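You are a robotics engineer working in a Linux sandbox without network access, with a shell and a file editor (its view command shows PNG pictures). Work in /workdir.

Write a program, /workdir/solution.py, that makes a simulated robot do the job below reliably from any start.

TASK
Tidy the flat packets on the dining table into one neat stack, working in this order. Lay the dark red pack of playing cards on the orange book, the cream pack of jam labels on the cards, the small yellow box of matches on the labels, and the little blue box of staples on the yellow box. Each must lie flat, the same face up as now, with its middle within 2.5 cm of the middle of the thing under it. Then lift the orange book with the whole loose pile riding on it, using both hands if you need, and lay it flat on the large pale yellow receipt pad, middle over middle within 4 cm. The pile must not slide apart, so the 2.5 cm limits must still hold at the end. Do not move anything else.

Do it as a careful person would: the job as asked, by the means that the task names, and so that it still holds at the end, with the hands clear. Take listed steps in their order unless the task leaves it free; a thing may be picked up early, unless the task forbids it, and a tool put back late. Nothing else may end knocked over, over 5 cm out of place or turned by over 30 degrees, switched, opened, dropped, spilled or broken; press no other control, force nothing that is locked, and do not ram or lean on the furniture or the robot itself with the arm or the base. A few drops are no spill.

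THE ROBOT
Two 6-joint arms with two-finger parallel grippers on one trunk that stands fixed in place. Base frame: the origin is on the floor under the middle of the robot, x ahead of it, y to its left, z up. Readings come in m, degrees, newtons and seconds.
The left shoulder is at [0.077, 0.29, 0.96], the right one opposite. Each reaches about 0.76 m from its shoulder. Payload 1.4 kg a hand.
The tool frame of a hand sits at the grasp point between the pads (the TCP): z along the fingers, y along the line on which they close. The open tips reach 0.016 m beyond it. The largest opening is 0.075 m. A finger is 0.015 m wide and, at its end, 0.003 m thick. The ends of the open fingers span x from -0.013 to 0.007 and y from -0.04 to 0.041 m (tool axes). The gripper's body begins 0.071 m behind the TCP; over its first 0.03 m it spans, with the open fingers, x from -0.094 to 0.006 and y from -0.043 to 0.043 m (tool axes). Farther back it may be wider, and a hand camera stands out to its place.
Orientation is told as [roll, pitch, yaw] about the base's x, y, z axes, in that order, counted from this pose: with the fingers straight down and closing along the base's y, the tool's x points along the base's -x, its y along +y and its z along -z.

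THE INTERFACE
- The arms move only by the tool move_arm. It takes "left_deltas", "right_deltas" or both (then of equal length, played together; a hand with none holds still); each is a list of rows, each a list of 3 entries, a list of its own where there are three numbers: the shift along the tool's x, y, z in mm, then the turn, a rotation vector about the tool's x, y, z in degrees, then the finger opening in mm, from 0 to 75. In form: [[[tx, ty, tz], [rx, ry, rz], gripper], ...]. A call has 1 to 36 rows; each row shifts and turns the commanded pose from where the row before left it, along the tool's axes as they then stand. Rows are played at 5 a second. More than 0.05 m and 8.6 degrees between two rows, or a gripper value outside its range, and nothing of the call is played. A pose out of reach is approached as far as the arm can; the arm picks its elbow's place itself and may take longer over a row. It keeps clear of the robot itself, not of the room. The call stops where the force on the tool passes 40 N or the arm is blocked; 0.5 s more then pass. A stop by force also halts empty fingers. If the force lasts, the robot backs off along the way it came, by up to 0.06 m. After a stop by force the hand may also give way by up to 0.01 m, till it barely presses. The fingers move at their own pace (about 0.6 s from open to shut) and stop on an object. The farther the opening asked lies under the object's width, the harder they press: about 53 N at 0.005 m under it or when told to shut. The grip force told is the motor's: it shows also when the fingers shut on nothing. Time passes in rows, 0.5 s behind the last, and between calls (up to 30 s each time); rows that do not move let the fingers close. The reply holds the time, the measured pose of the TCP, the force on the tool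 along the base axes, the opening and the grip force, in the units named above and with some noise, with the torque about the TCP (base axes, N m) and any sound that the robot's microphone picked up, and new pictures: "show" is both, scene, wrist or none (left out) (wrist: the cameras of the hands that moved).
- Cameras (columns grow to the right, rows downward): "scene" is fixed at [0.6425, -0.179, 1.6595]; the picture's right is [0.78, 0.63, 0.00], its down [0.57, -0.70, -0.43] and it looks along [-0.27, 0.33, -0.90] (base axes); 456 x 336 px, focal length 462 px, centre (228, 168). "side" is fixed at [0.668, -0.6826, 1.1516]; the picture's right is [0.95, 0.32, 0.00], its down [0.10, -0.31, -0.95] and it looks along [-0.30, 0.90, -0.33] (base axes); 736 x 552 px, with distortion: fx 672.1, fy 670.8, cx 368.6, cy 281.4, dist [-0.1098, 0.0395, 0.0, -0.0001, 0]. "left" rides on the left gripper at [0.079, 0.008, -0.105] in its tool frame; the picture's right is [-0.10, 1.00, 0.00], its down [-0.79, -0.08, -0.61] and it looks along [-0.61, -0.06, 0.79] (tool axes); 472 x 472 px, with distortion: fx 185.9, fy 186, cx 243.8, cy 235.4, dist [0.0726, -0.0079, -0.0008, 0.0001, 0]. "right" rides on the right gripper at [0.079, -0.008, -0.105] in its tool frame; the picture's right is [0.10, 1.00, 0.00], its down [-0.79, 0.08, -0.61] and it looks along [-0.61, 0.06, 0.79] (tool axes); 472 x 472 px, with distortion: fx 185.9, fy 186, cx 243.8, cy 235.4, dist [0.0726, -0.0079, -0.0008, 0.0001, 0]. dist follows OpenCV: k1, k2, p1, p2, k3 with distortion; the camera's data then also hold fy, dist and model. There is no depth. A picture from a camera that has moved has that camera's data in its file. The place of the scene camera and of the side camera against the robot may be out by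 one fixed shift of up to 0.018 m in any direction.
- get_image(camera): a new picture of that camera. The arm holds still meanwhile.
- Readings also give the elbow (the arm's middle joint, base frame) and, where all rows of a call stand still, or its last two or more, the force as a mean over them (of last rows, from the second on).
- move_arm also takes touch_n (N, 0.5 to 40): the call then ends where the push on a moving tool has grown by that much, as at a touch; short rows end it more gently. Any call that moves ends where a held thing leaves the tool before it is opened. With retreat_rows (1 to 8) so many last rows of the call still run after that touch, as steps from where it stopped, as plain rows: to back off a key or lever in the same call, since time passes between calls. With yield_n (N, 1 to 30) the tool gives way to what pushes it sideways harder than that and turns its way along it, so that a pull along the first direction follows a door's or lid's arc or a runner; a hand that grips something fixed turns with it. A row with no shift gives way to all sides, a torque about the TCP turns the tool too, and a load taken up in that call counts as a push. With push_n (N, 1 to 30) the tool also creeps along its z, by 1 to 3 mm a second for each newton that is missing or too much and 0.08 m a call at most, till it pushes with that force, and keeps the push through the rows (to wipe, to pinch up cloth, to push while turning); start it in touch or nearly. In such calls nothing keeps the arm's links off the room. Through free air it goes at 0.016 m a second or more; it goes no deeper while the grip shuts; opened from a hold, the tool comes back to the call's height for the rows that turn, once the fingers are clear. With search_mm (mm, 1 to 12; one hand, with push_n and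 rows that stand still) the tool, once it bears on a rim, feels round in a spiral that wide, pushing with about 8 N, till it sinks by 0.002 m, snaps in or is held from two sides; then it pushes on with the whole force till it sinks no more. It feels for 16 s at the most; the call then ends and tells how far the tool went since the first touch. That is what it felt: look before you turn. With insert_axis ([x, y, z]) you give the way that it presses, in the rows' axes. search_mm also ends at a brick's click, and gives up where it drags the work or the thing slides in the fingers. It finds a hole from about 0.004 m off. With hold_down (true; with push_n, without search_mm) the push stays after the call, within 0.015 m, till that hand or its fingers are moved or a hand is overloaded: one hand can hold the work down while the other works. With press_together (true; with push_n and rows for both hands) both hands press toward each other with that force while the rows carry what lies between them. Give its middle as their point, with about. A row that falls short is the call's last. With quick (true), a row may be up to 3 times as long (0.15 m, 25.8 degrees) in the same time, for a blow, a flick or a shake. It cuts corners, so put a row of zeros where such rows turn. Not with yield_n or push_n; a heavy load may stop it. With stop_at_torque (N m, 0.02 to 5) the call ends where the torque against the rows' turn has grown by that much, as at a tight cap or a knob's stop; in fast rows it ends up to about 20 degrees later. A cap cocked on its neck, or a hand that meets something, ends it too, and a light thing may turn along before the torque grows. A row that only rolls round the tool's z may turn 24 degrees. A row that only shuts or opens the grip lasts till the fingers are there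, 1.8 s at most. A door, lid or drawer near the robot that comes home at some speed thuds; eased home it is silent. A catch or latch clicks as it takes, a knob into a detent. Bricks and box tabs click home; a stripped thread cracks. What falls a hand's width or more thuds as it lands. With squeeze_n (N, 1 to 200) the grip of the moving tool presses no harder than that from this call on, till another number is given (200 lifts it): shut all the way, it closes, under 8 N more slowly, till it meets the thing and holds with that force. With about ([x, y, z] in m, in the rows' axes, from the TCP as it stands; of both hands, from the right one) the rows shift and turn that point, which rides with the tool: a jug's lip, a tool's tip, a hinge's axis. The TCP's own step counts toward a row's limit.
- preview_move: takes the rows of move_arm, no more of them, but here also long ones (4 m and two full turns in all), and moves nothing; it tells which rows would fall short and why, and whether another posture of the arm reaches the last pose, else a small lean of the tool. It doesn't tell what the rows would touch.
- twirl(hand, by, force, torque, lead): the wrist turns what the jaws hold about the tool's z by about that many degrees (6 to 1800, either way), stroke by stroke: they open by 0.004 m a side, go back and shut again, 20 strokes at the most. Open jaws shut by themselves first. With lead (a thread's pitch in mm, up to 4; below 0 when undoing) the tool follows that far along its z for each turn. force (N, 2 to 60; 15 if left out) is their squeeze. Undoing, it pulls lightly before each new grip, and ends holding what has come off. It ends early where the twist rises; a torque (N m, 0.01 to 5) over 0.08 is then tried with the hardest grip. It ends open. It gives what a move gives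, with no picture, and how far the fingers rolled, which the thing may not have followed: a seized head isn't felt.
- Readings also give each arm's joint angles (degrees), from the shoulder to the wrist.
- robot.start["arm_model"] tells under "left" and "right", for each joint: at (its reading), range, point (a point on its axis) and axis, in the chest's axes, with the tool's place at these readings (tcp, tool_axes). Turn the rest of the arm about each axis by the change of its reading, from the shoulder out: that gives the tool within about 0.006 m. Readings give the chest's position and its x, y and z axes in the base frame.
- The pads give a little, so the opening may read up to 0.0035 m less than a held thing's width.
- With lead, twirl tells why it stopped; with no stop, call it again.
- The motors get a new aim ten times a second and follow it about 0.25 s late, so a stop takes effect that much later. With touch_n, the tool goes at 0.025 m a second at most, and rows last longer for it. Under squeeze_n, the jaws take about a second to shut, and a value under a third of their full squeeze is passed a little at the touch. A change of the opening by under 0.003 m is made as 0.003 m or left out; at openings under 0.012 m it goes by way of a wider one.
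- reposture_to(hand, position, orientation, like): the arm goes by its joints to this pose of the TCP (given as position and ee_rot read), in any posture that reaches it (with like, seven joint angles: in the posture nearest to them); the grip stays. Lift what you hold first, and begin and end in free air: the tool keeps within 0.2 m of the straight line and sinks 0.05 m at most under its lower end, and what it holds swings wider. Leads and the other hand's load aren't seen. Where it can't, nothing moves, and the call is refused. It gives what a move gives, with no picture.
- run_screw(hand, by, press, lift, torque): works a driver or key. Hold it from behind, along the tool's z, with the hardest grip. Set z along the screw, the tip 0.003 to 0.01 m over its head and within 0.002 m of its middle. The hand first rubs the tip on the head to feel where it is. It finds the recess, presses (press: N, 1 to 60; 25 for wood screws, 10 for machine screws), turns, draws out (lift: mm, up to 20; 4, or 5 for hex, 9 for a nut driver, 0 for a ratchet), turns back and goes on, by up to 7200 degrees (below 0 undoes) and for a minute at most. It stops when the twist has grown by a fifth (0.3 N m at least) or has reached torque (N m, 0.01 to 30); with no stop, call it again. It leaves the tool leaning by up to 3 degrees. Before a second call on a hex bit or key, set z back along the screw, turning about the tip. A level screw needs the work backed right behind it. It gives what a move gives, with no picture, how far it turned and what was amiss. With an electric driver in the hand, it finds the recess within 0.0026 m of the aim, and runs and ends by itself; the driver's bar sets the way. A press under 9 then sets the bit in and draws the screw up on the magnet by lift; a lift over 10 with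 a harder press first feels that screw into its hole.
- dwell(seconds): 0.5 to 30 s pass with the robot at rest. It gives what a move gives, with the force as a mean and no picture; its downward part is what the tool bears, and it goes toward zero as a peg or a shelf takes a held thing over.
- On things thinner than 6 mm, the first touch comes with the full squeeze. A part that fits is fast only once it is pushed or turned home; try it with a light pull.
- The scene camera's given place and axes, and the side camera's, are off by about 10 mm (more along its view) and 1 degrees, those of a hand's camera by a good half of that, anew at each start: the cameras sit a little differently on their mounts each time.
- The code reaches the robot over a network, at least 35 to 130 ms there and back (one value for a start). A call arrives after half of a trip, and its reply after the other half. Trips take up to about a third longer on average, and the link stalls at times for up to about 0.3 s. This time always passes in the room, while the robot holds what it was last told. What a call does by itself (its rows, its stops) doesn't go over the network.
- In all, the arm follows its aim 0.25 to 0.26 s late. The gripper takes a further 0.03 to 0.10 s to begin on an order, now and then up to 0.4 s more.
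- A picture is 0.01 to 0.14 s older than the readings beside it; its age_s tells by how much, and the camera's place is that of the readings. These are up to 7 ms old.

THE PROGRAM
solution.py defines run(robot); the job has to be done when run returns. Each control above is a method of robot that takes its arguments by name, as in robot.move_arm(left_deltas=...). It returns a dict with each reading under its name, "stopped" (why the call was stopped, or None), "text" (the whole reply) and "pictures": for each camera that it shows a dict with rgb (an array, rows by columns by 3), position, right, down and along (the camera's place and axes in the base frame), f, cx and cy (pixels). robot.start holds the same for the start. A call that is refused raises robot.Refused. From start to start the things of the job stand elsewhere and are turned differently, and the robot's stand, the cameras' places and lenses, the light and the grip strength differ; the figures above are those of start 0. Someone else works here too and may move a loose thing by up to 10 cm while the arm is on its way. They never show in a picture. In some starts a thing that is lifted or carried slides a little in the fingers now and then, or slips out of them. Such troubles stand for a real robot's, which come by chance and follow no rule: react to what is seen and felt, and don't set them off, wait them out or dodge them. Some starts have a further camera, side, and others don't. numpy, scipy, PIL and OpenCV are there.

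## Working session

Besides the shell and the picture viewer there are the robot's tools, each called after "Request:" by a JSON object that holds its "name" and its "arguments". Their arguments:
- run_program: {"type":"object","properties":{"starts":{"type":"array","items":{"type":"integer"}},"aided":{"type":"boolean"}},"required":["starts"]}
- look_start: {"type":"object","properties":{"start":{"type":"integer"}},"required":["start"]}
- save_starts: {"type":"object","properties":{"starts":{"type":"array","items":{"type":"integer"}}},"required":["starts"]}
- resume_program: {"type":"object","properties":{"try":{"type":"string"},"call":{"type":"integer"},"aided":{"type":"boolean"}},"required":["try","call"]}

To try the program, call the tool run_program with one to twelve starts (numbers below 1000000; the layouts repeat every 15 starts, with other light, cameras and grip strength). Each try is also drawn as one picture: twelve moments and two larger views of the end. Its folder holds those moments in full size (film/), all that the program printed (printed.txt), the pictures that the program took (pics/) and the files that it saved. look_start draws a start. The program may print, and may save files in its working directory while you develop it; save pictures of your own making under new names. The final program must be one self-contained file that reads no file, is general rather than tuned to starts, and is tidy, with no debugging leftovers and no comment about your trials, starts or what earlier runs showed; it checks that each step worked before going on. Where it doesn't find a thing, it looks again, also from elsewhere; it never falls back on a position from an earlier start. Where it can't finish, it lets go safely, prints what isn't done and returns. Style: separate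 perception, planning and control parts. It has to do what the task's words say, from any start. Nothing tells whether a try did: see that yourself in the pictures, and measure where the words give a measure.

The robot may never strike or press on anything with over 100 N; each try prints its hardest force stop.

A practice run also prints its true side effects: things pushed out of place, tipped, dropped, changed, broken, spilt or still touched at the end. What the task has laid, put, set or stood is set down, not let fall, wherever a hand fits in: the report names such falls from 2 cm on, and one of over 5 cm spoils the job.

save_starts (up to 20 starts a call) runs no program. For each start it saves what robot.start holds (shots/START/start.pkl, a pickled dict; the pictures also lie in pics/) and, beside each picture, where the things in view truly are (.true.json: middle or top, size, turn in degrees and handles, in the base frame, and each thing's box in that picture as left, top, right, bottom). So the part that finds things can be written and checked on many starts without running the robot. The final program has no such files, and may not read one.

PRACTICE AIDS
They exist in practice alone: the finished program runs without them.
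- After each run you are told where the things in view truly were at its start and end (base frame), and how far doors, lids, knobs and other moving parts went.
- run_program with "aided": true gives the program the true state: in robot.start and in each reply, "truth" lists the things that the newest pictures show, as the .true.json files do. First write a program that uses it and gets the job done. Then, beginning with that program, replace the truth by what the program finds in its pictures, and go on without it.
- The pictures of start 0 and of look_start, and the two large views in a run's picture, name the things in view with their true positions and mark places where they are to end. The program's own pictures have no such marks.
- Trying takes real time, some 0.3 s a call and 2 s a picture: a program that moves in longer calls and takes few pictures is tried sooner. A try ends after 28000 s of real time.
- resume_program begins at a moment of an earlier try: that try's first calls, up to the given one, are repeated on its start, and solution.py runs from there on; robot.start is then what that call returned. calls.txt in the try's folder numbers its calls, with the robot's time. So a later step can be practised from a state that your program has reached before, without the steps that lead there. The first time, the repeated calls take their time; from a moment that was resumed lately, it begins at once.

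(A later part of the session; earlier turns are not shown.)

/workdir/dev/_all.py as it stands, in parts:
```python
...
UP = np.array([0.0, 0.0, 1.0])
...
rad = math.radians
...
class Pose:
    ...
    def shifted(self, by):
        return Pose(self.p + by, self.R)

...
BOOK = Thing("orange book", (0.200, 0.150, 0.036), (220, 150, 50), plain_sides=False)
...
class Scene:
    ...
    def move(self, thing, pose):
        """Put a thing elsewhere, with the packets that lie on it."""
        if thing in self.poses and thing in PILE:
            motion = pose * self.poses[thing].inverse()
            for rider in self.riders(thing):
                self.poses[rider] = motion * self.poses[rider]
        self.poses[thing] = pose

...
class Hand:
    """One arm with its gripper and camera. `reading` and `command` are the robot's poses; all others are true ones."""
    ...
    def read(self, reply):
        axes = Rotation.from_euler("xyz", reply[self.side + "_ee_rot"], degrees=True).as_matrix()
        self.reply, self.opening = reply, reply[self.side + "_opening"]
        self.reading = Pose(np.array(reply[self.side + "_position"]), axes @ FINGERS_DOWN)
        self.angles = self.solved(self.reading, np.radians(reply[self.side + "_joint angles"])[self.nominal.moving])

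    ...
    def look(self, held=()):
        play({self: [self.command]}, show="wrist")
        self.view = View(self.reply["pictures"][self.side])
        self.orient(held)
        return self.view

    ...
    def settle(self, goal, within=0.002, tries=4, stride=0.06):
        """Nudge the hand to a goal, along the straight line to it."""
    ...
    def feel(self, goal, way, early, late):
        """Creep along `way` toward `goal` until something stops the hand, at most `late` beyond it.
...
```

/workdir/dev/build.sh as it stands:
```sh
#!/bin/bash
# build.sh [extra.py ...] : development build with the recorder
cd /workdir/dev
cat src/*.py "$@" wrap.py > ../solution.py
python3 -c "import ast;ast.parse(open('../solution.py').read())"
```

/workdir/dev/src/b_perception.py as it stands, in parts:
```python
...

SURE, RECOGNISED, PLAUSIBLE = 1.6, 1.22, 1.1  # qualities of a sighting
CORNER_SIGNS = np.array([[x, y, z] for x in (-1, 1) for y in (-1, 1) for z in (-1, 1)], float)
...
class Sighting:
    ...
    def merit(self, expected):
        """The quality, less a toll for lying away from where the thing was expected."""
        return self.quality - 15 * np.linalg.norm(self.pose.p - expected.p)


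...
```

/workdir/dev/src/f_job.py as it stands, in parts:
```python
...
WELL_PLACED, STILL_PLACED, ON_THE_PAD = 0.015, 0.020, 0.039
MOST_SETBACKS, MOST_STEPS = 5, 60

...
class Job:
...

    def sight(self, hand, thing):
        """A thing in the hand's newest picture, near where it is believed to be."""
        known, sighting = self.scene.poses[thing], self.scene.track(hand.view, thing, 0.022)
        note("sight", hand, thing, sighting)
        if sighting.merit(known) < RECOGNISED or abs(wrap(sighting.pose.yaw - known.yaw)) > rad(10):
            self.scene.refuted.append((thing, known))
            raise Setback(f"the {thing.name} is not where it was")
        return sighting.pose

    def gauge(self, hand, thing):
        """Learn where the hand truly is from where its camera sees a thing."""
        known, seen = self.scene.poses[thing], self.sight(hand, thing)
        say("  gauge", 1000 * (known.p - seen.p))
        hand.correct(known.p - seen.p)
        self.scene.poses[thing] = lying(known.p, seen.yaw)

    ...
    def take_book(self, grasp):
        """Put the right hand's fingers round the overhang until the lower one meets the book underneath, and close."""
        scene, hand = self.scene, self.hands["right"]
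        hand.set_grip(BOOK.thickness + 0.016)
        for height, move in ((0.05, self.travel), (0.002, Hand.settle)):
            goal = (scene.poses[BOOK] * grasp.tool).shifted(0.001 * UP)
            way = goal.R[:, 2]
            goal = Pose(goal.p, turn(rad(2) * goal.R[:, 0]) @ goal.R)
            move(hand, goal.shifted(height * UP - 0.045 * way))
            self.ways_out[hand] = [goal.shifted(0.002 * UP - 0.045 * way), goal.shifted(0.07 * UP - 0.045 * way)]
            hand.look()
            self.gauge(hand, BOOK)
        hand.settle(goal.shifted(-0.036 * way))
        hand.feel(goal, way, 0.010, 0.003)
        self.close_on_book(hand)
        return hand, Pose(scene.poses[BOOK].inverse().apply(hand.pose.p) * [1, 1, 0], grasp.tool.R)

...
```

```bash
cd /workdir/dev && cat src/b_scene.py src/c_arm.py
```

```text
def rest_height(thing):
    """The height of a thing's middle before anything is moved."""
    under = LIES_ON.get(thing)
    return (rest_height(under) + under.half[2] if under else TABLE_Z) + thing.half[2]


def alike(thing, a, b):
    return flat_distance(a.p, b.p) < 0.35 * thing.size[1] and abs(wrap(a.yaw - b.yaw, math.pi)) < rad(12)


class Scene:
    """Where the things are believed to lie. Their heights follow from what they lie on."""

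    def __init__(self):
        self.poses = {}
        self.last_seen = {}
        self.refuted = []
        self.blocked = []
        self.table = None

    def top(self, thing):
        return self.poses[thing].p[2] + thing.half[2]

    def bottom(self, thing):
        return self.poses[thing].p[2] - thing.half[2]

    def corners(self, thing):
        return self.poses[thing].apply(CORNER_SIGNS * thing.half)

    def is_over(self, point, thing, margin=0.0):
        local = self.poses[thing].inverse().apply(point)
        return bool((abs(local[:2]) < thing.half[:2] + margin).all())

    def lies_on(self, thing, base, within):
        return (thing in self.poses and base in self.poses and abs(self.bottom(thing) - self.top(base)) < 0.004
                and flat_distance(self.poses[thing].p, self.poses[base].p) < within)

    def riders(self, thing):
        """The packets that lie over a thing, the lowest first."""
        above = [t for t in PACKETS if t in self.poses and self.is_over(self.poses[t].p, thing, 0.01)
                 and self.poses[thing].inverse().apply(self.poses[t].p)[2] > thing.half[2]]
        return sorted(above, key=self.top)

    def move(self, thing, pose):
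        """Put a thing elsewhere, with the packets that lie on it."""
        if thing in self.poses and thing in PILE:
            motion = pose * self.poses[thing].inverse()
            for rider in self.riders(thing):
                self.poses[rider] = motion * self.poses[rider]
        self.poses[thing] = pose

    def forget(self, thing):
        self.last_seen[thing] = self.poses.pop(thing).p

    def distances(self, points, without=(), above=0.0):
        """How far points are from the table and from the things, taken as columns; only tops over `above` count."""
        nearest = points[..., 2] - (TABLE_Z if TABLE_Z > above else 0.0)
        for thing, pose in self.poses.items():
            if thing not in without and self.top(thing) > above:
                local = (points - pose.p) @ pose.R
                beyond = np.concatenate([abs(local[..., :2]), local[..., 2:]], -1) - thing.half
                apart = np.linalg.norm(np.maximum(beyond, 0), axis=-1) + np.minimum(beyond.max(-1), 0)
                nearest = np.minimum(nearest, apart)
        return nearest

    def finder(self, view, thing, height):
        covers = [self.corners(t) for t in self.poses
                  if t is not thing and self.poses[t].p[2] > height + thing.half[2]]
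        return Finder(view, thing, view.bodies + covers)

    def ground(self, thing, point):
        """The height of what a thing would rest on, with its middle at or straight under a point."""
        return max([TABLE_Z] + [self.top(t) for t in self.poses
                                if t is not thing and self.is_over(point, t) and self.bottom(t) < point[2]])

    def is_buried(self, thing, pose):
        """Whether a packet that lay there would be inside one of the large things."""
        return any(self.is_over(pose.p, t, 0.5 * thing.half[1]) and self.top(t) > pose.p[2] + 0.008
                   for t in self.poses if thing in PACKETS and t not in PILE)

    def objections(self, thing, pose):
        """How often the thing was missed at this place, and whether a packet would lack a footing there."""
        adrift = thing in PACKETS and abs(self.ground(thing, pose.p) + thing.half[2] - pose.p[2]) > 0.004
        return adrift + sum(t is thing and alike(thing, pose, p) for t, p in self.refuted)

    def candidates(self, views, thing, middle, extent):
        """Places within `extent` of `middle` where the views agree on the thing, as (merit, pose)."""
        finders = [self.finder(view, thing, middle[2]) for view in views]
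        found = [s for finder in finders for s in finder.search(np.array(middle), extent, 0.005, count=3)]
        tried, ranked = [], []
        for guess in sorted(found, key=lambda s: -s.quality):
            pose = guess.pose
            if len(tried) == 5 or self.is_buried(thing, pose) or any(alike(thing, pose, p) for p in tried):
                continue
            tried.append(pose)
            pairs = [(f, f.refine(pose, 0.007, rad(2), 0.005)) for f in finders if f.share_seen(pose) > 0.35]
            if pairs:
                weights = np.array([s.seen ** 2 / f.metres_per_pixel(pose.p) for f, s in pairs]) + 1e-9
                qualities = np.array([s.quality for _, s in pairs])
                shares = weights * np.maximum(qualities, 0.01) ** 4
                centre = np.average([s.pose.p for _, s in pairs], 0, shares)
                pose = lying([*centre[:2], middle[2]], wrap(pairs[shares.argmax()][1].pose.yaw, math.pi))
                merit = weights @ qualities / (weights.sum() + 0.1 * weights.max())
                merit -= 0.3 * self.objections(thing, pose) + 30 * max(0.0, abs(centre[2] - middle[2]) - 0.005)
                ranked.append((float(merit), pose))
        return ranked

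    def haunts(self, thing):
        """Where to search for a thing, as (middle, extent)."""
        height = rest_height(thing)
        upper = next((t for t in LIES_ON if LIES_ON[t] is thing and t in self.poses), None)
        if upper and thing not in self.last_seen:
            return [([*self.poses[upper].p[:2], height], (0.1, 0.1))]
        if thing not in PACKETS:
            return [([0.58, 0.0, height], (0.16, 0.7 if thing is LAPTOP else 0.36))]
        haunts = [([0.44, 0.03, height], (0.17, 0.48))]
        if thing in self.last_seen:
            haunts += [([*pose.p[:2], self.top(t) + thing.half[2]], (t.half[0],) * 2) for t, pose in self.poses.items()
                       if t is not thing and flat_distance(pose.p, self.last_seen[thing]) < t.half[0] + 0.15]
        return haunts

    def locate(self, views, thing):
        """Find a thing where it was or, failing that, wherever it could lie. Returns the merit of the find."""
        options, known = [], self.poses.get(thing)
        if known:
            self.last_seen[thing] = known.p
            options = [(merit + 0.2, pose) for merit, pose in self.candidates(views, thing, known.p, (0.02, 0.02))]
            if self.riders(thing) or thing not in PILE:
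                options.append((SURE, known))
        covered = known and thing in PACKETS and self.riders(thing)
        if not covered and max([merit for merit, _ in options], default=0.0) < SURE + 0.1:
            for middle, extent in self.haunts(thing):
                options += [(merit - 0.5 * flat_distance(pose.p, self.last_seen.get(thing, pose.p)), pose)
                            for merit, pose in self.candidates(views, thing, middle, extent)]
        merit, pose = max(options, key=lambda item: item[0], default=(0.0, None))
        if known and pose:
            pose = lying(pose.p, known.yaw + wrap(pose.yaw - known.yaw, math.pi))
        if merit < PLAUSIBLE:
            self.poses.pop(thing, None)
        elif thing is BOOK:
            self.move(thing, pose)
        else:
            self.poses[thing] = pose
        return merit

    def locate_all(self, views):
        """Locate the large things, then lost packets, then the others from the top down. Returns their merits."""
        packets = sorted(PACKETS, key=lambda t: -self.top(t) if t in self.poses else -np.inf)
        return {thing: self.locate(views, thing) for thing in (*LARGE_THINGS, *packets)}

    def track(self, view, thing, reach):
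        """The thing as a view shows it, within `reach` of where it is believed to be and turned much the same."""
        known = self.poses[thing]
        finder = self.finder(view, thing, known.p[2])
        best = finder.refine(known, 0.006, rad(2), 0.004)
        if best.quality < SURE + 0.2:
            others = finder.search(known.p, (reach, reach), 0.008, known.yaw, rad(6), count=2)
            best = max([best] + others, key=lambda s: s.quality + s.merit(known))
        best.pose = lying(best.pose.p, known.yaw + wrap(best.pose.yaw - known.yaw, math.pi))
        return best


# ======================================================================================
# Planning
# ======================================================================================

FULL_OPENING = 0.075
JOINT_STIFFNESS = np.array([75.0, 75.0, 80.0, 11.0, 11.0, 10.0])
WRIST_CENTRE = np.array([-0.0446, 0.0, -0.166])

# Balls (x, y, z, radius) in tool axes that fill a finger (y from its pad's face) and the rest of the hand.
FINGER_BALLS = np.array([[x, r, z, r] for z, r, ends in (
    (0.014, 0.0015, (0.005, -0.010)), (0.005, 0.0025, (0.004, -0.013)), (-0.004, 0.0035, (0.003, -0.017)),
    (-0.013, 0.0050, (0.002, -0.021)), (-0.025, 0.0075, (0.000, -0.026)), (-0.040, 0.0105, (-0.003, -0.036)),
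    (-0.060, 0.0130, (-0.005, -0.040, -0.075))) for x in ends])
HAND_BALLS = np.array([[x, y, -0.086, 0.015] for x in (-0.080, -0.044, -0.008) for y in (-0.033, 0.0, 0.033)]
                      + [[-0.0446, 0.0, -0.125, 0.033], [*WRIST_CENTRE, 0.038], [0.079, 0.0, -0.105, 0.022]])


def proper(matrix):
    return Rotation.from_matrix(matrix).as_matrix()


def finger_balls(opening):
    """The balls of the finger on the tool's +y side, then those of the other."""
    return np.vstack([(FINGER_BALLS + [0, opening / 2, 0, 0]) * [1, side, 1, 1] for side in (1, -1)])


class Chain:
    """Kinematics of one arm, for many postures at once. `low` and `high` keep the elbow and wrist bent."""

    def __init__(self, start, side):
        model = start["arm_model"][side]
        chest = Pose(np.array(start["chest position"]), proper(np.transpose(start["chest axes"])))
        limits = np.radians(model["range"])
        self.moving = limits[:, 1] > limits[:, 0]
        self.limits = limits[self.moving].T
        self.low, self.high = self.limits + np.radians([[1, 1, 32, 1, 6, 1], [-1, -1, -1, -1, -6, -1]])
        self.rest = np.radians(model["at"])[self.moving]
        self.points = chest.apply(model["point"])[self.moving]
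        axes = np.array(model["axis"])[self.moving] @ chest.R.T
        self.axes = axes / np.linalg.norm(axes, axis=1, keepdims=True)
        self.tool = chest * Pose(np.array(model["tcp"]), proper(np.transpose(model["tool_axes"])))

    def corrected(self, offsets, shift):
        """The same arm with its joints' zeros and its base moved."""
        chain = copy.copy(self)
        chain.rest, chain.points, chain.tool = self.rest - offsets, self.points + shift, self.tool.shifted(shift)
        return chain

    def forward(self, angles):
        """Tool positions and axes, and each joint's point and axis."""
        axes, origin = np.eye(3), np.zeros((len(angles), 3))
        points, directions = [], []
        for point, axis, angle in zip(self.points, self.axes, (angles - self.rest).T):
            points.append(origin + axes @ point)
            axes = axes @ turn(np.outer(angle, axis))
            directions.append(axes @ axis)
            origin = points[-1] - axes @ point
        return origin + axes @ self.tool.p, axes @ self.tool.R, np.stack(points, 1), np.stack(directions, 1)

    def pose(self, angles):
        position, axes, _, _ = self.forward(angles[None])
        return Pose(position[0], axes[0])

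    def sag(self, angles, weight, centre):
        """How far each joint gives under a weight that hangs at `centre` (tool axes)."""
        position, axes, points, directions = self.forward(angles)
        levers = (position + axes @ centre)[:, None] - points
        return -weight * np.cross(directions, levers)[..., 2] / JOINT_STIFFNESS

    def solve(self, positions, axes, seed=None, low=None, high=None, rounds=30):
        """Joint angles for tool poses; where a limit is in the way, the position goes before the axes.

        Returns the angles and by how much the positions and the axes are missed.
        """
        low, high = self.low if low is None else low, self.high if high is None else high
        angles = np.clip(np.broadcast_to(self.rest if seed is None else seed, (len(positions), 6)), low, high)
        for k in range(rounds + 1):
            position, now, points, directions = self.forward(angles)
            shift, swing = positions - position, turn_vector(axes @ now.swapaxes(1, 2))
            if k == rounds or max(abs(shift).max(), 0.1 * abs(swing).max()) < 2e-5:
                break
            scale = 0.2 if k < 0.6 * rounds else 0.03
            miss = np.hstack([shift, scale * swing])[..., None]
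            slopes = np.dstack([np.cross(directions, position[:, None] - points), scale * directions])
            free = np.ones(angles.shape, bool)
            for _ in range(2):
                used = slopes * free[..., None]
                step = np.linalg.solve(used @ used.swapaxes(1, 2) + (0.03 * scale) ** 2 * np.eye(6), used @ miss)[..., 0]
                free &= ~((angles <= low) & (step < 0) | (angles >= high) & (step > 0))
            step /= np.maximum(1, abs(step).max(1, keepdims=True) / 0.4)
            angles = np.clip(angles + step, low, high)
        return angles, np.linalg.norm(shift, axis=1), np.linalg.norm(swing, axis=1)

    def room(self, angles):
        """The least distance from a joint limit."""
        return np.minimum(angles - self.low, self.high - angles).min(1)

    def link_balls(self, angles):
        """Centres and radii of balls that fill the arm from the shoulder to the wrist."""
        points = self.forward(angles)[2]
        parts = np.linspace(0, 1, 5)[:, None]
        centres = np.hstack([points[:, a, None] * (1 - parts) + points[:, a + 1, None] * parts for a in (1, 2)])
        return centres, np.full(centres.shape[1], 0.040)


class Calibration:
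    """An arm's true kinematics: joint offsets and a base shift, fitted to the tool poses that its camera saw."""

    DOUBTS = np.repeat([rad(0.8), rad(2.5), 0.02], 3)

    def __init__(self, nominal):
        self.nominal = self.chain = nominal
        self.errors = np.zeros(9)
        ahead = nominal.rest * [0, 1, 1, 1, 1, 0]  # the readings of position are best in front of the shoulder
        self.positions, self.axes = [(ahead, nominal.pose(ahead).p)], []

    def learn(self, angles, position=None, axes=None):
        """Fit anew; what was seen last holds exactly near where it was seen, the rest only roughly."""
        for fixes, value in ((self.positions, position), (self.axes, axes)):
            if value is not None:
                fixes.append((angles, value))
        for _ in range(3):
            rows, values = [np.diag(1 / self.DOUBTS)], [-self.errors / self.DOUBTS]
            for fixes, rough in ((self.positions, 0.004), (self.axes, rad(0.5))):
                if fixes:
                    postures, seen = map(np.array, zip(*fixes))
                    slopes, misses = self.compare(postures, seen)
                    sigmas = np.hypot(rough, 0.7 * np.linalg.norm(misses, axis=1))
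                    sigmas[-1] = rough * np.clip(abs(postures[-1] - angles).max() / rad(40), 0.05, 1.0)
                    rows += list(slopes / sigmas[:, None, None])
                    values += list(misses / sigmas[:, None])
            self.errors = self.errors + np.linalg.lstsq(np.vstack(rows), np.concatenate(values), rcond=None)[0]
            self.chain = self.nominal.corrected(self.errors[:6], self.errors[6:])

    def compare(self, postures, seen):
        """How seen positions or axes change with the errors, and by how much the chain misses them."""
        position, axes, points, directions = self.chain.forward(postures)
        base = np.tile(np.eye(3), (len(postures), 1, 1))
        if seen.ndim == 2:
            return np.hstack([np.cross(directions, position[:, None] - points), base]).swapaxes(1, 2), seen - position
        return np.hstack([directions, 0 * base]).swapaxes(1, 2), turn_vector(seen @ axes.swapaxes(1, 2))
```

```bash
cd /workdir/dev && cat src/d_plan.py src/e_hand.py
```

```text
HOVER = 0.085
TIP_CORNER = np.array([0.007, 0.0, 0.016])
LEANS = np.radians([0, 10, 20, 25, 30, 35, 40, 44])
PLAYS = np.array([0.0035, 0.0055, 0.0075, 0.0100])  # between a finger and the thing it passes
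RELAY_COST = 1.5
BOOK_WEIGHT = 12.0
CARRY_CLEARANCE = 0.040  # between the book and the pad, which the left hand has to pass over
BOOK_OFFSET = 0.026  # the most by which the book's middle is laid beside the pad's, to make room for the fingers
BOOK_BITES = {"left": (-0.068, 0.051, 0.0), "right": (-0.061, -0.046, 0.0)}  # the fingertips in the book's frame
BOOK_HEADINGS = {"left": np.radians(np.arange(-74, -49, 3)), "right": np.radians(np.arange(60, 76, 1.5))}


def leaning(heading, lean):
    """Tool axes with the fingers pointing down, tipped by `lean` toward `heading`."""
    return yawed(heading) @ turn([0, -lean, 0]) @ FINGERS_DOWN


def sideways(heading):
    """Tool axes with the fingers level, one above the other, and the camera on the robot's side of them."""
    sign = math.copysign(1, heading)
    return np.column_stack([sign * bearing(heading + math.pi / 2), sign * UP, bearing(heading)])


def shortfall(value, comfortable, least):
    """A cost that is 0 from the comfortable value up, 4 at the least one and endless below that."""
    return np.where(value < least, np.inf, 4 * np.square(np.maximum(comfortable - value, 0) / (comfortable - least)))


def tip_height(thing):
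    """How far the fingertips stay above the underside of a packet that they hold."""
    return 0.3 * thing.thickness if thing.thickness > 0.01 else 0.0005


def underside(thing):
    """Points round the underside of a thing."""
    rim = [[a, b, -1] for a in np.linspace(-1, 1, 4) for b in np.linspace(-1, 1, 3) if max(abs(a), abs(b)) == 1]
    return np.array(rim) * thing.half


@dataclass(frozen=True, eq=False)
class Grasp:
    """A way to hold a thing; `tool` is the tool's pose in the thing's frame."""
    side: str
    thing: Thing
    tool: Pose
    width: float


def packet_grasps(thing):
    for side, quarter, lean in itertools.product(SIDES, range(4), LEANS):
        width = thing.size[1 - quarter % 2]
        if width + 2 * PLAYS[2] < FULL_OPENING + 1e-6:
            axes = leaning(quarter * math.pi / 2, lean)
            position = axes @ [0.0, 0.0, -0.012]
            position[2] = tip_height(thing) - thing.half[2] - axes[2] @ TIP_CORNER
            yield Grasp(side, thing, Pose(position, axes), width)


def book_grasps(side):
    for axes in map(sideways, BOOK_HEADINGS[side]):
        yield Grasp(side, BOOK, Pose(BOOK_BITES[side] - axes @ TIP_CORNER, axes), BOOK.thickness)


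@dataclass
class BookPlan:
    """The right hand lifts the book by its overhang, the left one joins in, and both carry it to its place."""
    right: Grasp
    left: Grasp
    lifted: Pose
    above: Pose


class Planner:
    """Chooses grasps, places and routes that the arms reach with room to spare."""

    def __init__(self, scene, arms):
        self.scene, self.arms = scene, arms

    def gaps(self, positions, axes, balls, without=(), above=0.0):
        centres = positions[:, None] + balls[:, :3] @ axes.swapaxes(1, 2)
        return self.scene.distances(centres, without, above) - balls[:, 3]

    def plays(self, grasp, positions, axes, floor):
        """For tool poses: the best play for each of the two fingers, and the margin that is left."""
        plays = PLAYS[grasp.width + 2 * PLAYS < FULL_OPENING + 1e-6]
        gaps = np.array([self.gaps(positions, axes, finger_balls(grasp.width + 2 * play), [grasp.thing], floor + 0.002)
                         .reshape(len(positions), 2, -1).min(2) for play in plays])
        margins = np.minimum(gaps, plays[:, None, None])
        return plays[margins.argmax(0)], margins.max(0).min(1)

    def approach(self, grasp):
        """The tool's pose and the opening with which to go round a packet where it now lies."""
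        goal = self.scene.poses[grasp.thing] * grasp.tool
        plays = self.plays(grasp, goal.p[None], goal.R[None], self.scene.bottom(grasp.thing))[0][0]
        return goal.shifted(goal.R[:, 1] * (plays[0] - plays[1]) / 2), grasp.width + plays.sum()

    def costs(self, grasp, places):
        """The cost of taking or leaving a packet at each of the places (x, y, z, yaw), all at one height."""
        chain, frames = self.arms[grasp.side], yawed(places[:, 3])
        positions, axes = places[:, :3] + frames @ grasp.tool.p, frames @ grasp.tool.R
        costs = shortfall(self.gaps(positions, axes, HAND_BALLS, [grasp.thing]).min(1), 0.02, 0.0)
        costs += shortfall(self.plays(grasp, positions, axes, places[0, 2] - grasp.thing.half[2])[1], 0.0075, -0.005)
        costs += 0.3 * (1 - grasp.tool.R[2, 2] ** 2)
        angles = np.tile(chain.rest, (len(places), 1))
        for rise in (0.0, 0.05):
            if (left := np.isfinite(costs)).any():
                angles[left], miss, askew = chain.solve(positions[left] + rise * UP, axes[left], angles[left], rounds=16)
                room = np.where((miss < 0.001) & (askew < rad(0.5)), chain.room(angles[left]), 0.0)
                costs[left] += shortfall(room, rad(14), rad(1)) / 2
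        return costs

    def cost_here(self, grasp):
        pose = self.scene.poses[grasp.thing]
        return float(self.costs(grasp, np.array([[*pose.p, pose.yaw]]))[0])

    def onto(self, grasp, base):
        """The cost of laying a packet on its base, squarely if possible, and its pose there."""
        if base is None:
            return 0.0, None
        under, turns = self.scene.poses[base], np.radians(np.arange(0, 360, 15))
        centre = [*under.p[:2], self.scene.top(base) + grasp.thing.half[2]]
        costs = self.costs(grasp, np.c_[np.tile(centre, (len(turns), 1)), under.yaw + turns]) + 2 * abs(np.sin(turns))
        return float(costs.min()), lying(centre, under.yaw + turns[costs.argmin()])

    def relay_places(self, thing, base):
        """Free places on the table from which a packet can go on to its base, with their costs."""
        low, high = self.scene.table
        grid = np.meshgrid(np.arange(low[0], 0.6, 0.015), np.arange(low[1], high[1], 0.02),
                           TABLE_Z + thing.half[2], np.radians(np.arange(0, 180, 15)))
        places = np.stack(grid, -1).reshape(-1, 4)
        rims = places[:, None, :3] + underside(thing) @ yawed(places[:, 3]).swapaxes(1, 2)
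        costs = shortfall(self.scene.distances(rims, [thing], TABLE_Z + 0.002).min(1), 0.03, 0.008)
        for taken in self.scene.blocked:
            costs[np.linalg.norm(places[:, :2] - taken[:2], axis=1) < 0.08] = np.inf
        keep = np.isfinite(costs) & ((rims[..., :2] > low) & (rims[..., :2] < high)).all((1, 2))
        places, costs = places[keep], costs[keep]
        if base is not None and len(places):
            onward = sorted(((self.onto(g, base)[0], g) for g in packet_grasps(thing)), key=lambda item: item[0])
            costs += np.min([cost + self.costs(grasp, places) for cost, grasp in onward[:6]], 0)
        best = np.argsort(costs)[:400]
        return places[best], costs[best] + RELAY_COST

    def aside(self, grasp, relays, start):
        """The cost of the best relay place for this grasp, and the packet's pose there."""
        places, costs = relays
        if not len(places):
            return np.inf, None
        costs = costs + self.costs(grasp, places) + np.linalg.norm(places[:, :2] - start[:2], axis=1)
        best = places[costs.argmin()]
        return float(costs.min()), lying(best[:3], best[3])

    def choose_grasp(self, thing, base):
        """The best grasp for bringing a packet to its base, by way of the table if need be; no base clears it away."""
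        usable = sorted(((self.cost_here(g), g) for g in packet_grasps(thing)), key=lambda item: item[0])
        usable = [(cost, grasp) for cost, grasp in usable if np.isfinite(cost)]
        if not usable:
            raise Setback(f"no hand can take the {thing.name} where it lies")
        totals = np.array([cost + self.onto(grasp, base)[0] if base else np.inf for cost, grasp in usable])
        if totals.min() > usable[0][0] + RELAY_COST:
            relays = self.relay_places(thing, base)
            for k, (cost, grasp) in enumerate(usable):
                if cost + RELAY_COST < totals.min():
                    totals[k] = min(totals[k], cost + self.aside(grasp, relays, self.scene.poses[thing].p)[0])
        if not np.isfinite(totals.min()):
            raise Setback(f"there is nowhere to bring the {thing.name}")
        return usable[totals.argmin()][1]

    def choose_place(self, grasp, base, start):
        """Where to lay a held packet: its pose, and its base or None for the table."""
        cost, pose = self.onto(grasp, base) if base else (np.inf, None)
        if cost > RELAY_COST:
            relay_cost, relay_pose = self.aside(grasp, self.relay_places(grasp.thing, base), start)
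            if relay_cost < cost:
                return relay_pose, None
        if not np.isfinite(cost):
            raise Setback(f"there is nowhere to lay the {grasp.thing.name}")
        return pose, base

    def book_room(self, grasp, poses, weight):
        """The least distance of the commanded joints from their limits while a hand holds the book at the poses."""
        chain, tools = self.arms[grasp.side], [pose * grasp.tool for pose in poses]
        angles, miss, _ = chain.solve(np.array([tool.p for tool in tools]), np.array([tool.R for tool in tools]),
                                      np.radians([0, 65, 95, -75, 30, 90]), chain.low - rad(20), chain.high + rad(20))
        return float((chain.room(angles - chain.sag(angles, weight, grasp.tool.inverse().p)) - 10 * miss).min())

    def book_place(self, tools, yaw):
        """The book's pose on the pad, as near its middle as leaves the lower fingers free; and a cost."""
        steps = np.arange(-BOOK_OFFSET, BOOK_OFFSET + 0.001, 0.002)
        offsets, level = np.stack(np.meshgrid(steps, steps, [0.0]), -1).reshape(-1, 3), yawed(yaw)
        offsets = offsets[np.linalg.norm(offsets, axis=1) <= BOOK_OFFSET + 1e-6]
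        centres = np.array([*self.scene.poses[PAD].p[:2], self.scene.top(PAD) + BOOK.half[2]]) + offsets
        costs, fingers = np.linalg.norm(offsets, axis=1), finger_balls(BOOK.thickness)
        for tool in tools:
            hands = centres + level @ tool.p, np.tile(level @ tool.R, (len(centres), 1, 1))
            beside_pad = self.gaps(*hands, fingers, [t for t in THINGS if t is not PAD]).min(1)
            over_rest = self.gaps(*hands, fingers, [*PILE, PAD]).min(1)
            costs += 3 * np.maximum(0.015 - beside_pad, 0) + 5 * np.maximum(0.003 - over_rest, 0)
        return Pose(centres[costs.argmin()], level), float(costs.min())

    def book_plan(self):
        start, height = self.scene.poses[BOOK], self.scene.top(PAD) + CARRY_CLEARANCE + BOOK.half[2]
        lifted = Pose(np.array([start.p[0] + 0.02, start.p[1], height]), start.R)
        room, right = max(((self.book_room(grasp, [start, lifted], BOOK_WEIGHT), grasp) for grasp in book_grasps("right")),
                          key=lambda item: item[0])
        options = []
        for left, yaw in itertools.product(book_grasps("left"), np.radians([-7, -5, -3, 0, 5])):
            place, cost = self.book_place([right.tool, left.tool], yaw)
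            above = place.shifted(CARRY_CLEARANCE * UP)
            path = [lifted.toward(above, part) for part in np.linspace(0, 1, 5)] + [place]
            rooms = [self.book_room(grasp, path, BOOK_WEIGHT / 2) for grasp in (left, right)]
            options.append((np.minimum(rooms, rad(8)).sum() - 3 * cost, min(rooms), BookPlan(right, left, lifted, above)))
        _, least, plan = max(options, key=lambda item: item[0])
        say("book plan", "rooms", math.degrees(room), math.degrees(least), "headings", [math.degrees(math.atan2(g.tool.R[1, 2], g.tool.R[0, 2])) for g in (plan.right, plan.left)], "yaw", math.degrees(plan.above.yaw), "offset", plan.above.p - self.scene.poses[PAD].p)
        if min(room, least) < rad(-12):
            raise Setback("the hands cannot carry the book from where it lies")
        return plan

    def route(self, side, angles, goal, opening, held=None):
        """Three legs of postures to a goal: up, across on the lowest clear level, and down."""
        chain = self.arms[side]
        start, balls = chain.pose(angles), np.vstack([finger_balls(opening), HAND_BALLS])
        if held:
            rim = held.tool.inverse().apply(underside(held.thing))
            balls = np.vstack([balls, np.c_[rim, np.zeros(len(rim))]])
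        end = chain.solve(goal.p[None], goal.R[None])[0][0]
        best = (-np.inf, None)
        for rise in np.arange(0.0, 0.2, 0.015):
            level = min(start.p[2], goal.p[2]) + rise
            tops = np.array([[*pose.p[:2], max(level, pose.p[2])] for pose in (start, goal)])
            corners = [angles, *chain.solve(tops, np.array([start.R, goal.R]), np.array([angles, end]))[0], end]
            legs = [np.linspace(a, b, 2 + int(abs(b - a).max() / rad(3))) for a, b in zip(corners, corners[1:])]
            links, radii = chain.link_balls(legs[1])
            gap = min(self.gaps(*chain.forward(legs[1])[:2], balls).min(), (self.scene.distances(links) - radii).min())
            best = max(best, (gap - 0.02 * rise, legs), key=lambda item: item[0])
            if gap > 0.025:
                break
        return [leg[1:] for leg in best[1] if abs(leg[-1] - leg[0]).max() > rad(0.3)]


# ======================================================================================
# Control
# ======================================================================================

FEEL_STEP = 0.0025
ROWS_A_CALL = 36


def play(commands, **options):
    """One call of the robot: each hand's commanded pose runs through its list of poses, one a row."""
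    robot, deltas = next(iter(commands)).robot, {}
    for hand, poses in commands.items():
        steps = [a.inverse() * b for a, b in zip([hand.command, *poses], poses)]
        deltas[hand.side + "_deltas"] = [[(1000 * step.p).tolist(), np.degrees(turn_vector(step.R)).tolist(),
                                          1000 * hand.grip] for step in steps]
    try:
        reply = robot.move_arm(**deltas, **options)
    except robot.Refused as refusal:
        raise Setback(f"a move was refused: {refusal}") from None
    short = "out of reach" in reply["text"]
    for hand, poses in commands.items():
        hand.read(reply)
        hand.command = hand.reading if short or reply["stopped"] else poses[-1]
    if reply["stopped"]:
        raise Setback(f"a move was {reply['stopped']}")
    return not short


def send(commands, step):
    """Lead each hand's commanded pose through its poses, at most `step` a row. Returns whether they got there."""
    rows = {hand: [hand.command] for hand in commands}
    for goals in zip(*commands.values()):
        legs = [(poses, poses[-1], goal) for poses, goal in zip(rows.values(), goals)]
        count = max(math.ceil(max(np.linalg.norm(b.p - a.p) / step, a.angle_to(b) / rad(7), 1)) for _, a, b in legs)
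        for poses, a, b in legs:
            poses += [a.toward(b, (k + 1) / count) for k in range(count)]
    return all(play({hand: poses[first:first + ROWS_A_CALL] for hand, poses in rows.items()})
               for first in range(1, len(next(iter(rows.values()))), ROWS_A_CALL))


class Hand:
    """One arm with its gripper and camera. `reading` and `command` are the robot's poses; all others are true ones."""

    def __init__(self, robot, side):
        self.robot, self.side = robot, side
        self.nominal = Chain(robot.start, side)
        self.calibration = Calibration(self.nominal)
        self.read(robot.start)
        self.command, self.grip = self.reading, FULL_OPENING
        self.view = View(robot.start["pictures"][side])
        self.mount = calibrate_mount(self.view, self.reading.inverse() * self.view.camera, self.opening)[0]
        self.orient(())

    def read(self, reply):
        axes = Rotation.from_euler("xyz", reply[self.side + "_ee_rot"], degrees=True).as_matrix()
        self.reply, self.opening = reply, reply[self.side + "_opening"]
        self.reading = Pose(np.array(reply[self.side + "_position"]), axes @ FINGERS_DOWN)
        self.angles = self.solved(self.reading, np.radians(reply[self.side + "_joint angles"])[self.nominal.moving])

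    def solved(self, reading, seed):
        low, high = self.nominal.limits
        return self.nominal.solve(reading.p[None], reading.R[None], seed, low - rad(5), high + rad(5))[0][0]

    @property
    def chain(self):
        return self.calibration.chain

    @property
    def pose(self):
        return self.chain.pose(self.angles)

    @property
    def lead(self):
        """By how much the commanded joint angles are ahead of the measured ones."""
        return self.solved(self.command, self.angles) - self.angles

    def place_view(self, held=()):
        self.view.camera = self.pose * self.mount
        self.view.bodies = gripper_bodies(self.pose, self.opening) + list(held)

    def orient(self, held):
        """Learn how the hand is truly turned from its newest picture, and give that picture its camera's true pose."""
        self.place_view(held)
        camera_axes, doubt = squared_up(self.view, self.view.usable_without(self.view.bodies, 6))
        seen = Pose(self.pose.p, camera_axes @ self.mount.R.T)
        if doubt < rad(0.5) and seen.angle_to(self.reading) < rad(12):
            self.calibration.learn(self.angles, axes=seen.R)
        self.place_view()

    def correct(self, by):
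        """Learn that the hand is truly so much further on than was believed."""
        self.calibration.learn(self.angles, position=self.pose.p + by)
        self.view.camera, self.view.bodies = self.view.camera.shifted(by), [body + by for body in self.view.bodies]

    def look(self, held=()):
        play({self: [self.command]}, show="wrist")
        self.view = View(self.reply["pictures"][self.side])
        self.orient(held)
        return self.view

    def follow(self, postures):
        """Move through postures without feedback; the hand must not bear much weight."""
        if np.linalg.norm(self.command.p - self.reading.p) > 0.02 or self.command.angle_to(self.reading) > rad(3):
            self.command = self.reading
        return send({self: [self.nominal.pose(angles) for angles in postures]}, 0.03)

    def nudge(self, goal):
        """Shift the command by what the measured pose lacks of a near goal; small errors of turn are let be."""
        pose, chain, lead = self.pose, self.chain, self.lead
        axes = turn(shrunk(turn_vector(goal.R @ pose.R.T), rad(0.6))) @ pose.R
        angles = chain.solve(goal.p[None], axes[None], self.angles, chain.low - lead, chain.high - lead)[0][0]
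        send({self: [self.nominal.pose(angles + lead)]}, 0.008)

    def settle(self, goal, within=0.002, tries=4, stride=0.06):
        """Nudge the hand to a goal, along the straight line to it."""
        start = self.pose
        count = math.ceil(np.linalg.norm(goal.p - start.p) / stride)
        for k in range(1, count):
            self.nudge(start.toward(goal, k / count))
        for _ in range(tries):
            if np.linalg.norm(goal.p - self.pose.p) < within and goal.angle_to(self.pose) < rad(1.5):
                break
            self.nudge(goal)

    def feel(self, goal, way, early, late):
        """Creep along `way` toward `goal` until something stops the hand, at most `late` beyond it.

        Returns whether it was stopped. A stop more than `early` before the goal is a setback.
        """
        stalls = []
        for _ in range(40):
            gone = (self.pose.p - goal.p) @ way
            if gone >= late - 0.4 * FEEL_STEP:
                break
            before, step = self.command, FEEL_STEP * (1.6 if gone < -early - 0.004 else 1.0)
            aside = goal.p + gone * way - self.pose.p
            self.nudge(Pose(self.pose.p + shrunk(aside, 0.0004) + step * way, goal.R))
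            stalled = (self.pose.p - goal.p) @ way - gone < 0.3 * step
            stalls = stalls + [before] if stalled else []
            if len(stalls) >= (2 if gone > -early else 4):
                send({self: stalls[:1]}, 0.008)
                if gone <= -early:
                    raise Setback(f"the {self.side} hand met something {-1000 * gone:.0f} mm early")
                return True
        return False

    def set_grip(self, opening, squeeze=None):
        self.grip = float(np.clip(opening, 0.0, FULL_OPENING))
        play({self: [self.command]}, **({} if squeeze is None else {"squeeze_n": squeeze}))
        for _ in range(4):
            before = self.opening
            play({self: [self.command]})
            if abs(self.opening - before) < 0.0005:
                break

    def holds(self, width, within=0.006):
        return self.grip == 0.0 and abs(self.opening - width) < within


class Hold:
    """One hand's hold on the book. `tool` is its pose on the book, `handle` its pose on the carrier's aim."""

    def __init__(self, hand, tool, aim):
        self.hand, self.chain, self.lead = hand, hand.chain, hand.lead
        self.tool, self.handle = tool, aim.inverse() * hand.pose
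        self.load = (0.0, np.zeros(3))

    def commands(self, aims, load):
        """Commands that bring the book to the aims while the hand's load changes evenly to the given one."""
        chain, angles, commands = self.chain, self.hand.angles[None], []
        for k, aim in enumerate(aims):
            goal, part = aim * self.handle, (k + 1) / len(aims)
            for _ in range(2):
                lead = self.lead - (1 - part) * chain.sag(angles, *self.load) - part * chain.sag(angles, *load)
                angles = chain.solve(goal.p[None], goal.R[None], angles, chain.low - lead, chain.high - lead)[0]
            commands.append(self.hand.nominal.pose((angles + lead)[0]))
        self.load = load
        return commands


class Carrier:
    """Carries the book with one hand or both; their commands lead by what the soft joints give under its weight."""

    def __init__(self, pose):
        self.aim, self.holds = pose, []

    @property
    def pose(self):
        """The book's pose as the hands' readings tell it."""
        poses = [hold.hand.pose * hold.tool.inverse() for hold in self.holds]
        return poses[0].toward(poses[-1], 0.5)

    def join(self, hand, tool):
        """Let a hand that has closed on the book take up its share of the weight."""
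        self.holds.append(Hold(hand, tool, self.aim))
        self.lead_to(self.aim, 10)

    def saw(self, pose):
        for hold in self.holds:
            hold.tool = pose.inverse() * hold.hand.pose

    def lead_to(self, aim, rows=1):
        count = math.ceil(max(np.linalg.norm(aim.p - self.aim.p) / 0.006, aim.angle_to(self.aim) / rad(1), rows))
        aims = [self.aim.toward(aim, (k + 1) / count) for k in range(count)]
        self.aim, commands = aim, {}
        for hold in self.holds:
            centre = hold.tool.inverse().apply([0.0, hold.tool.p[1] if len(self.holds) > 1 else 0.0, 0.0])
            commands[hold.hand] = hold.commands(aims, (BOOK_WEIGHT / len(self.holds), centre))
        if not send(commands, 0.012):
            raise Setback("the arms fall short with the book")
        if not any(hold.hand.holds(BOOK.thickness, 0.0025) for hold in self.holds):
            raise Setback("the book has slipped in the fingers")

    def bring(self, goal, within=0.005, tries=1, stride=0.04):
        """Carry the book to a goal; after each stride the aim makes up for what the book lacks."""
        start = self.pose
        count = math.ceil(np.linalg.norm(goal.p - start.p) / stride)
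        for target in [start.toward(goal, k / count) for k in range(1, count)] + [goal] * tries:
            pose = self.pose
            if np.linalg.norm(goal.p - pose.p) < within and goal.angle_to(pose) < rad(2):
                break
            swing = shrunk(turn_vector(target.R @ pose.R.T), rad(0.3))
            self.lead_to(Pose(self.aim.p + target.p - pose.p, turn(0.7 * swing) @ self.aim.R))
            say("   carry", self.pose.p, np.degrees(turn_vector(self.pose.R)), "aim", self.aim.p, np.degrees(turn_vector(self.aim.R)), [(h.hand.opening, np.degrees(h.hand.angles).round().tolist()) for h in self.holds])

    def lower(self, place):
        """Sink in short steps until the book stops sinking. Returns whether it has come down to its place."""
        stalls = 0
        for _ in range(12):
            lacking = place.p - self.pose.p
            step = float(np.clip(0.002 - lacking[2], 0.004, 0.008))
            self.lead_to(self.aim.shifted(shrunk(lacking * [1, 1, 0], 0.002) * (not stalls) - step * UP))
            height = self.pose.p[2] - place.p[2]
            stalls = stalls + 1 if -lacking[2] - height < 0.3 * step else 0
            say("   lower", 1000 * (self.pose.p - place.p), np.degrees(turn_vector(self.pose.R)), "aim", self.aim.p)
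            if height < -0.002 or stalls > max(height, 0.0) / 0.005:
                break
        return height < 0.006

    def slacken(self):
        """Take the lead out of the commands until the hands no longer sink: then they bear nothing."""
        for _ in range(6):
            before = {hold.hand: hold.hand.reading for hold in self.holds}
            send({hand: [reading] for hand, reading in before.items()}, 0.003)
            if all(np.linalg.norm(hand.reading.p - reading.p) < 0.0015 for hand, reading in before.items()):
                break
```

```bash
cd /workdir/dev && cp -r src old/src_012 && python3 - <<'E'
import re
p='src/f_job.py'; s=open(p).read()
s=s.replace('''    def sight(self, hand, thing):''','''    def sight(self, hand, thing, least=RECOGNISED):''')
s=s.replace('''if sighting.merit(known) < RECOGNISED or abs''','''if sighting.merit(known) < least or abs''')
s=s.replace('''    def gauge(self, hand, thing):
        """Learn where the hand truly is from where its camera sees a thing."""
        known, seen = self.scene.poses[thing], self.sight(hand, thing)''','''    def gauge(self, hand, thing, least=RECOGNISED):
        """Learn where the hand truly is from where its camera sees a thing."""
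        known, seen = self.scene.poses[thing], self.sight(hand, thing, least)''')
s=s.replace('''        for height, move in ((0.05, self.travel), (0.002, Hand.settle)):''','''        for height, move, least in ((0.05, self.travel, PLAUSIBLE), (0.002, Hand.settle, EDGE_ON)):''')
s=s.replace('''            move(hand, goal.shifted(height * UP - 0.045 * way))
            self.ways_out[hand] = [goal.shifted(0.002 * UP - 0.045 * way), goal.shifted(0.07 * UP - 0.045 * way)]
            hand.look()
            self.gauge(hand, BOOK)
        hand.settle(goal.shifted(-0.036 * way))
        hand.feel(goal, way, 0.010, 0.003)''','''            before = goal.shifted(-0.052 * way)
            move(hand, before.shifted(height * UP))
            self.ways_out[hand] = [before.shifted(0.002 * UP), before.shifted(0.07 * UP)]
            hand.look()
            self.gauge(hand, BOOK, least)
        hand.settle(goal.shifted(-0.041 * way))
        hand.feel(goal, way, 0.016, 0.003)''')
s=s.replace("MOST_SETBACKS, MOST_STEPS = 5, 60","MOST_SETBACKS, MOST_STEPS = 8, 60")
open(p,'w').write(s)
p='src/b_perception.py'; s=open(p).read()
s=s.replace("SURE, RECOGNISED, PLAUSIBLE = 1.6, 1.22, 1.1  # qualities of a sighting","SURE, RECOGNISED, PLAUSIBLE, EDGE_ON = 1.6, 1.22, 1.1, 0.95  # qualities of a sighting")
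open(p,'w').write(s)
p='src/d_plan.py'; s=open(p).read()
s=s.replace("if min(room, least) < rad(-12):","if min(room, least) < rad(-20):")
open(p,'w').write(s)
E
./build.sh; ls /workdir/runs | tail -20; df -h /workdir | tail -1
```

```text
007_start27
007_start32
007_start44
007_start5
007_start51
007_start54
007_start55
007_start8
008_start0
008_start3
009_start0
010_start0
011_start16
011_start22
011_start3
011_start5
012_start16
012_start22
012_start3
012_start8
/dev/vda        252G  2.8G   79G   4% /
```

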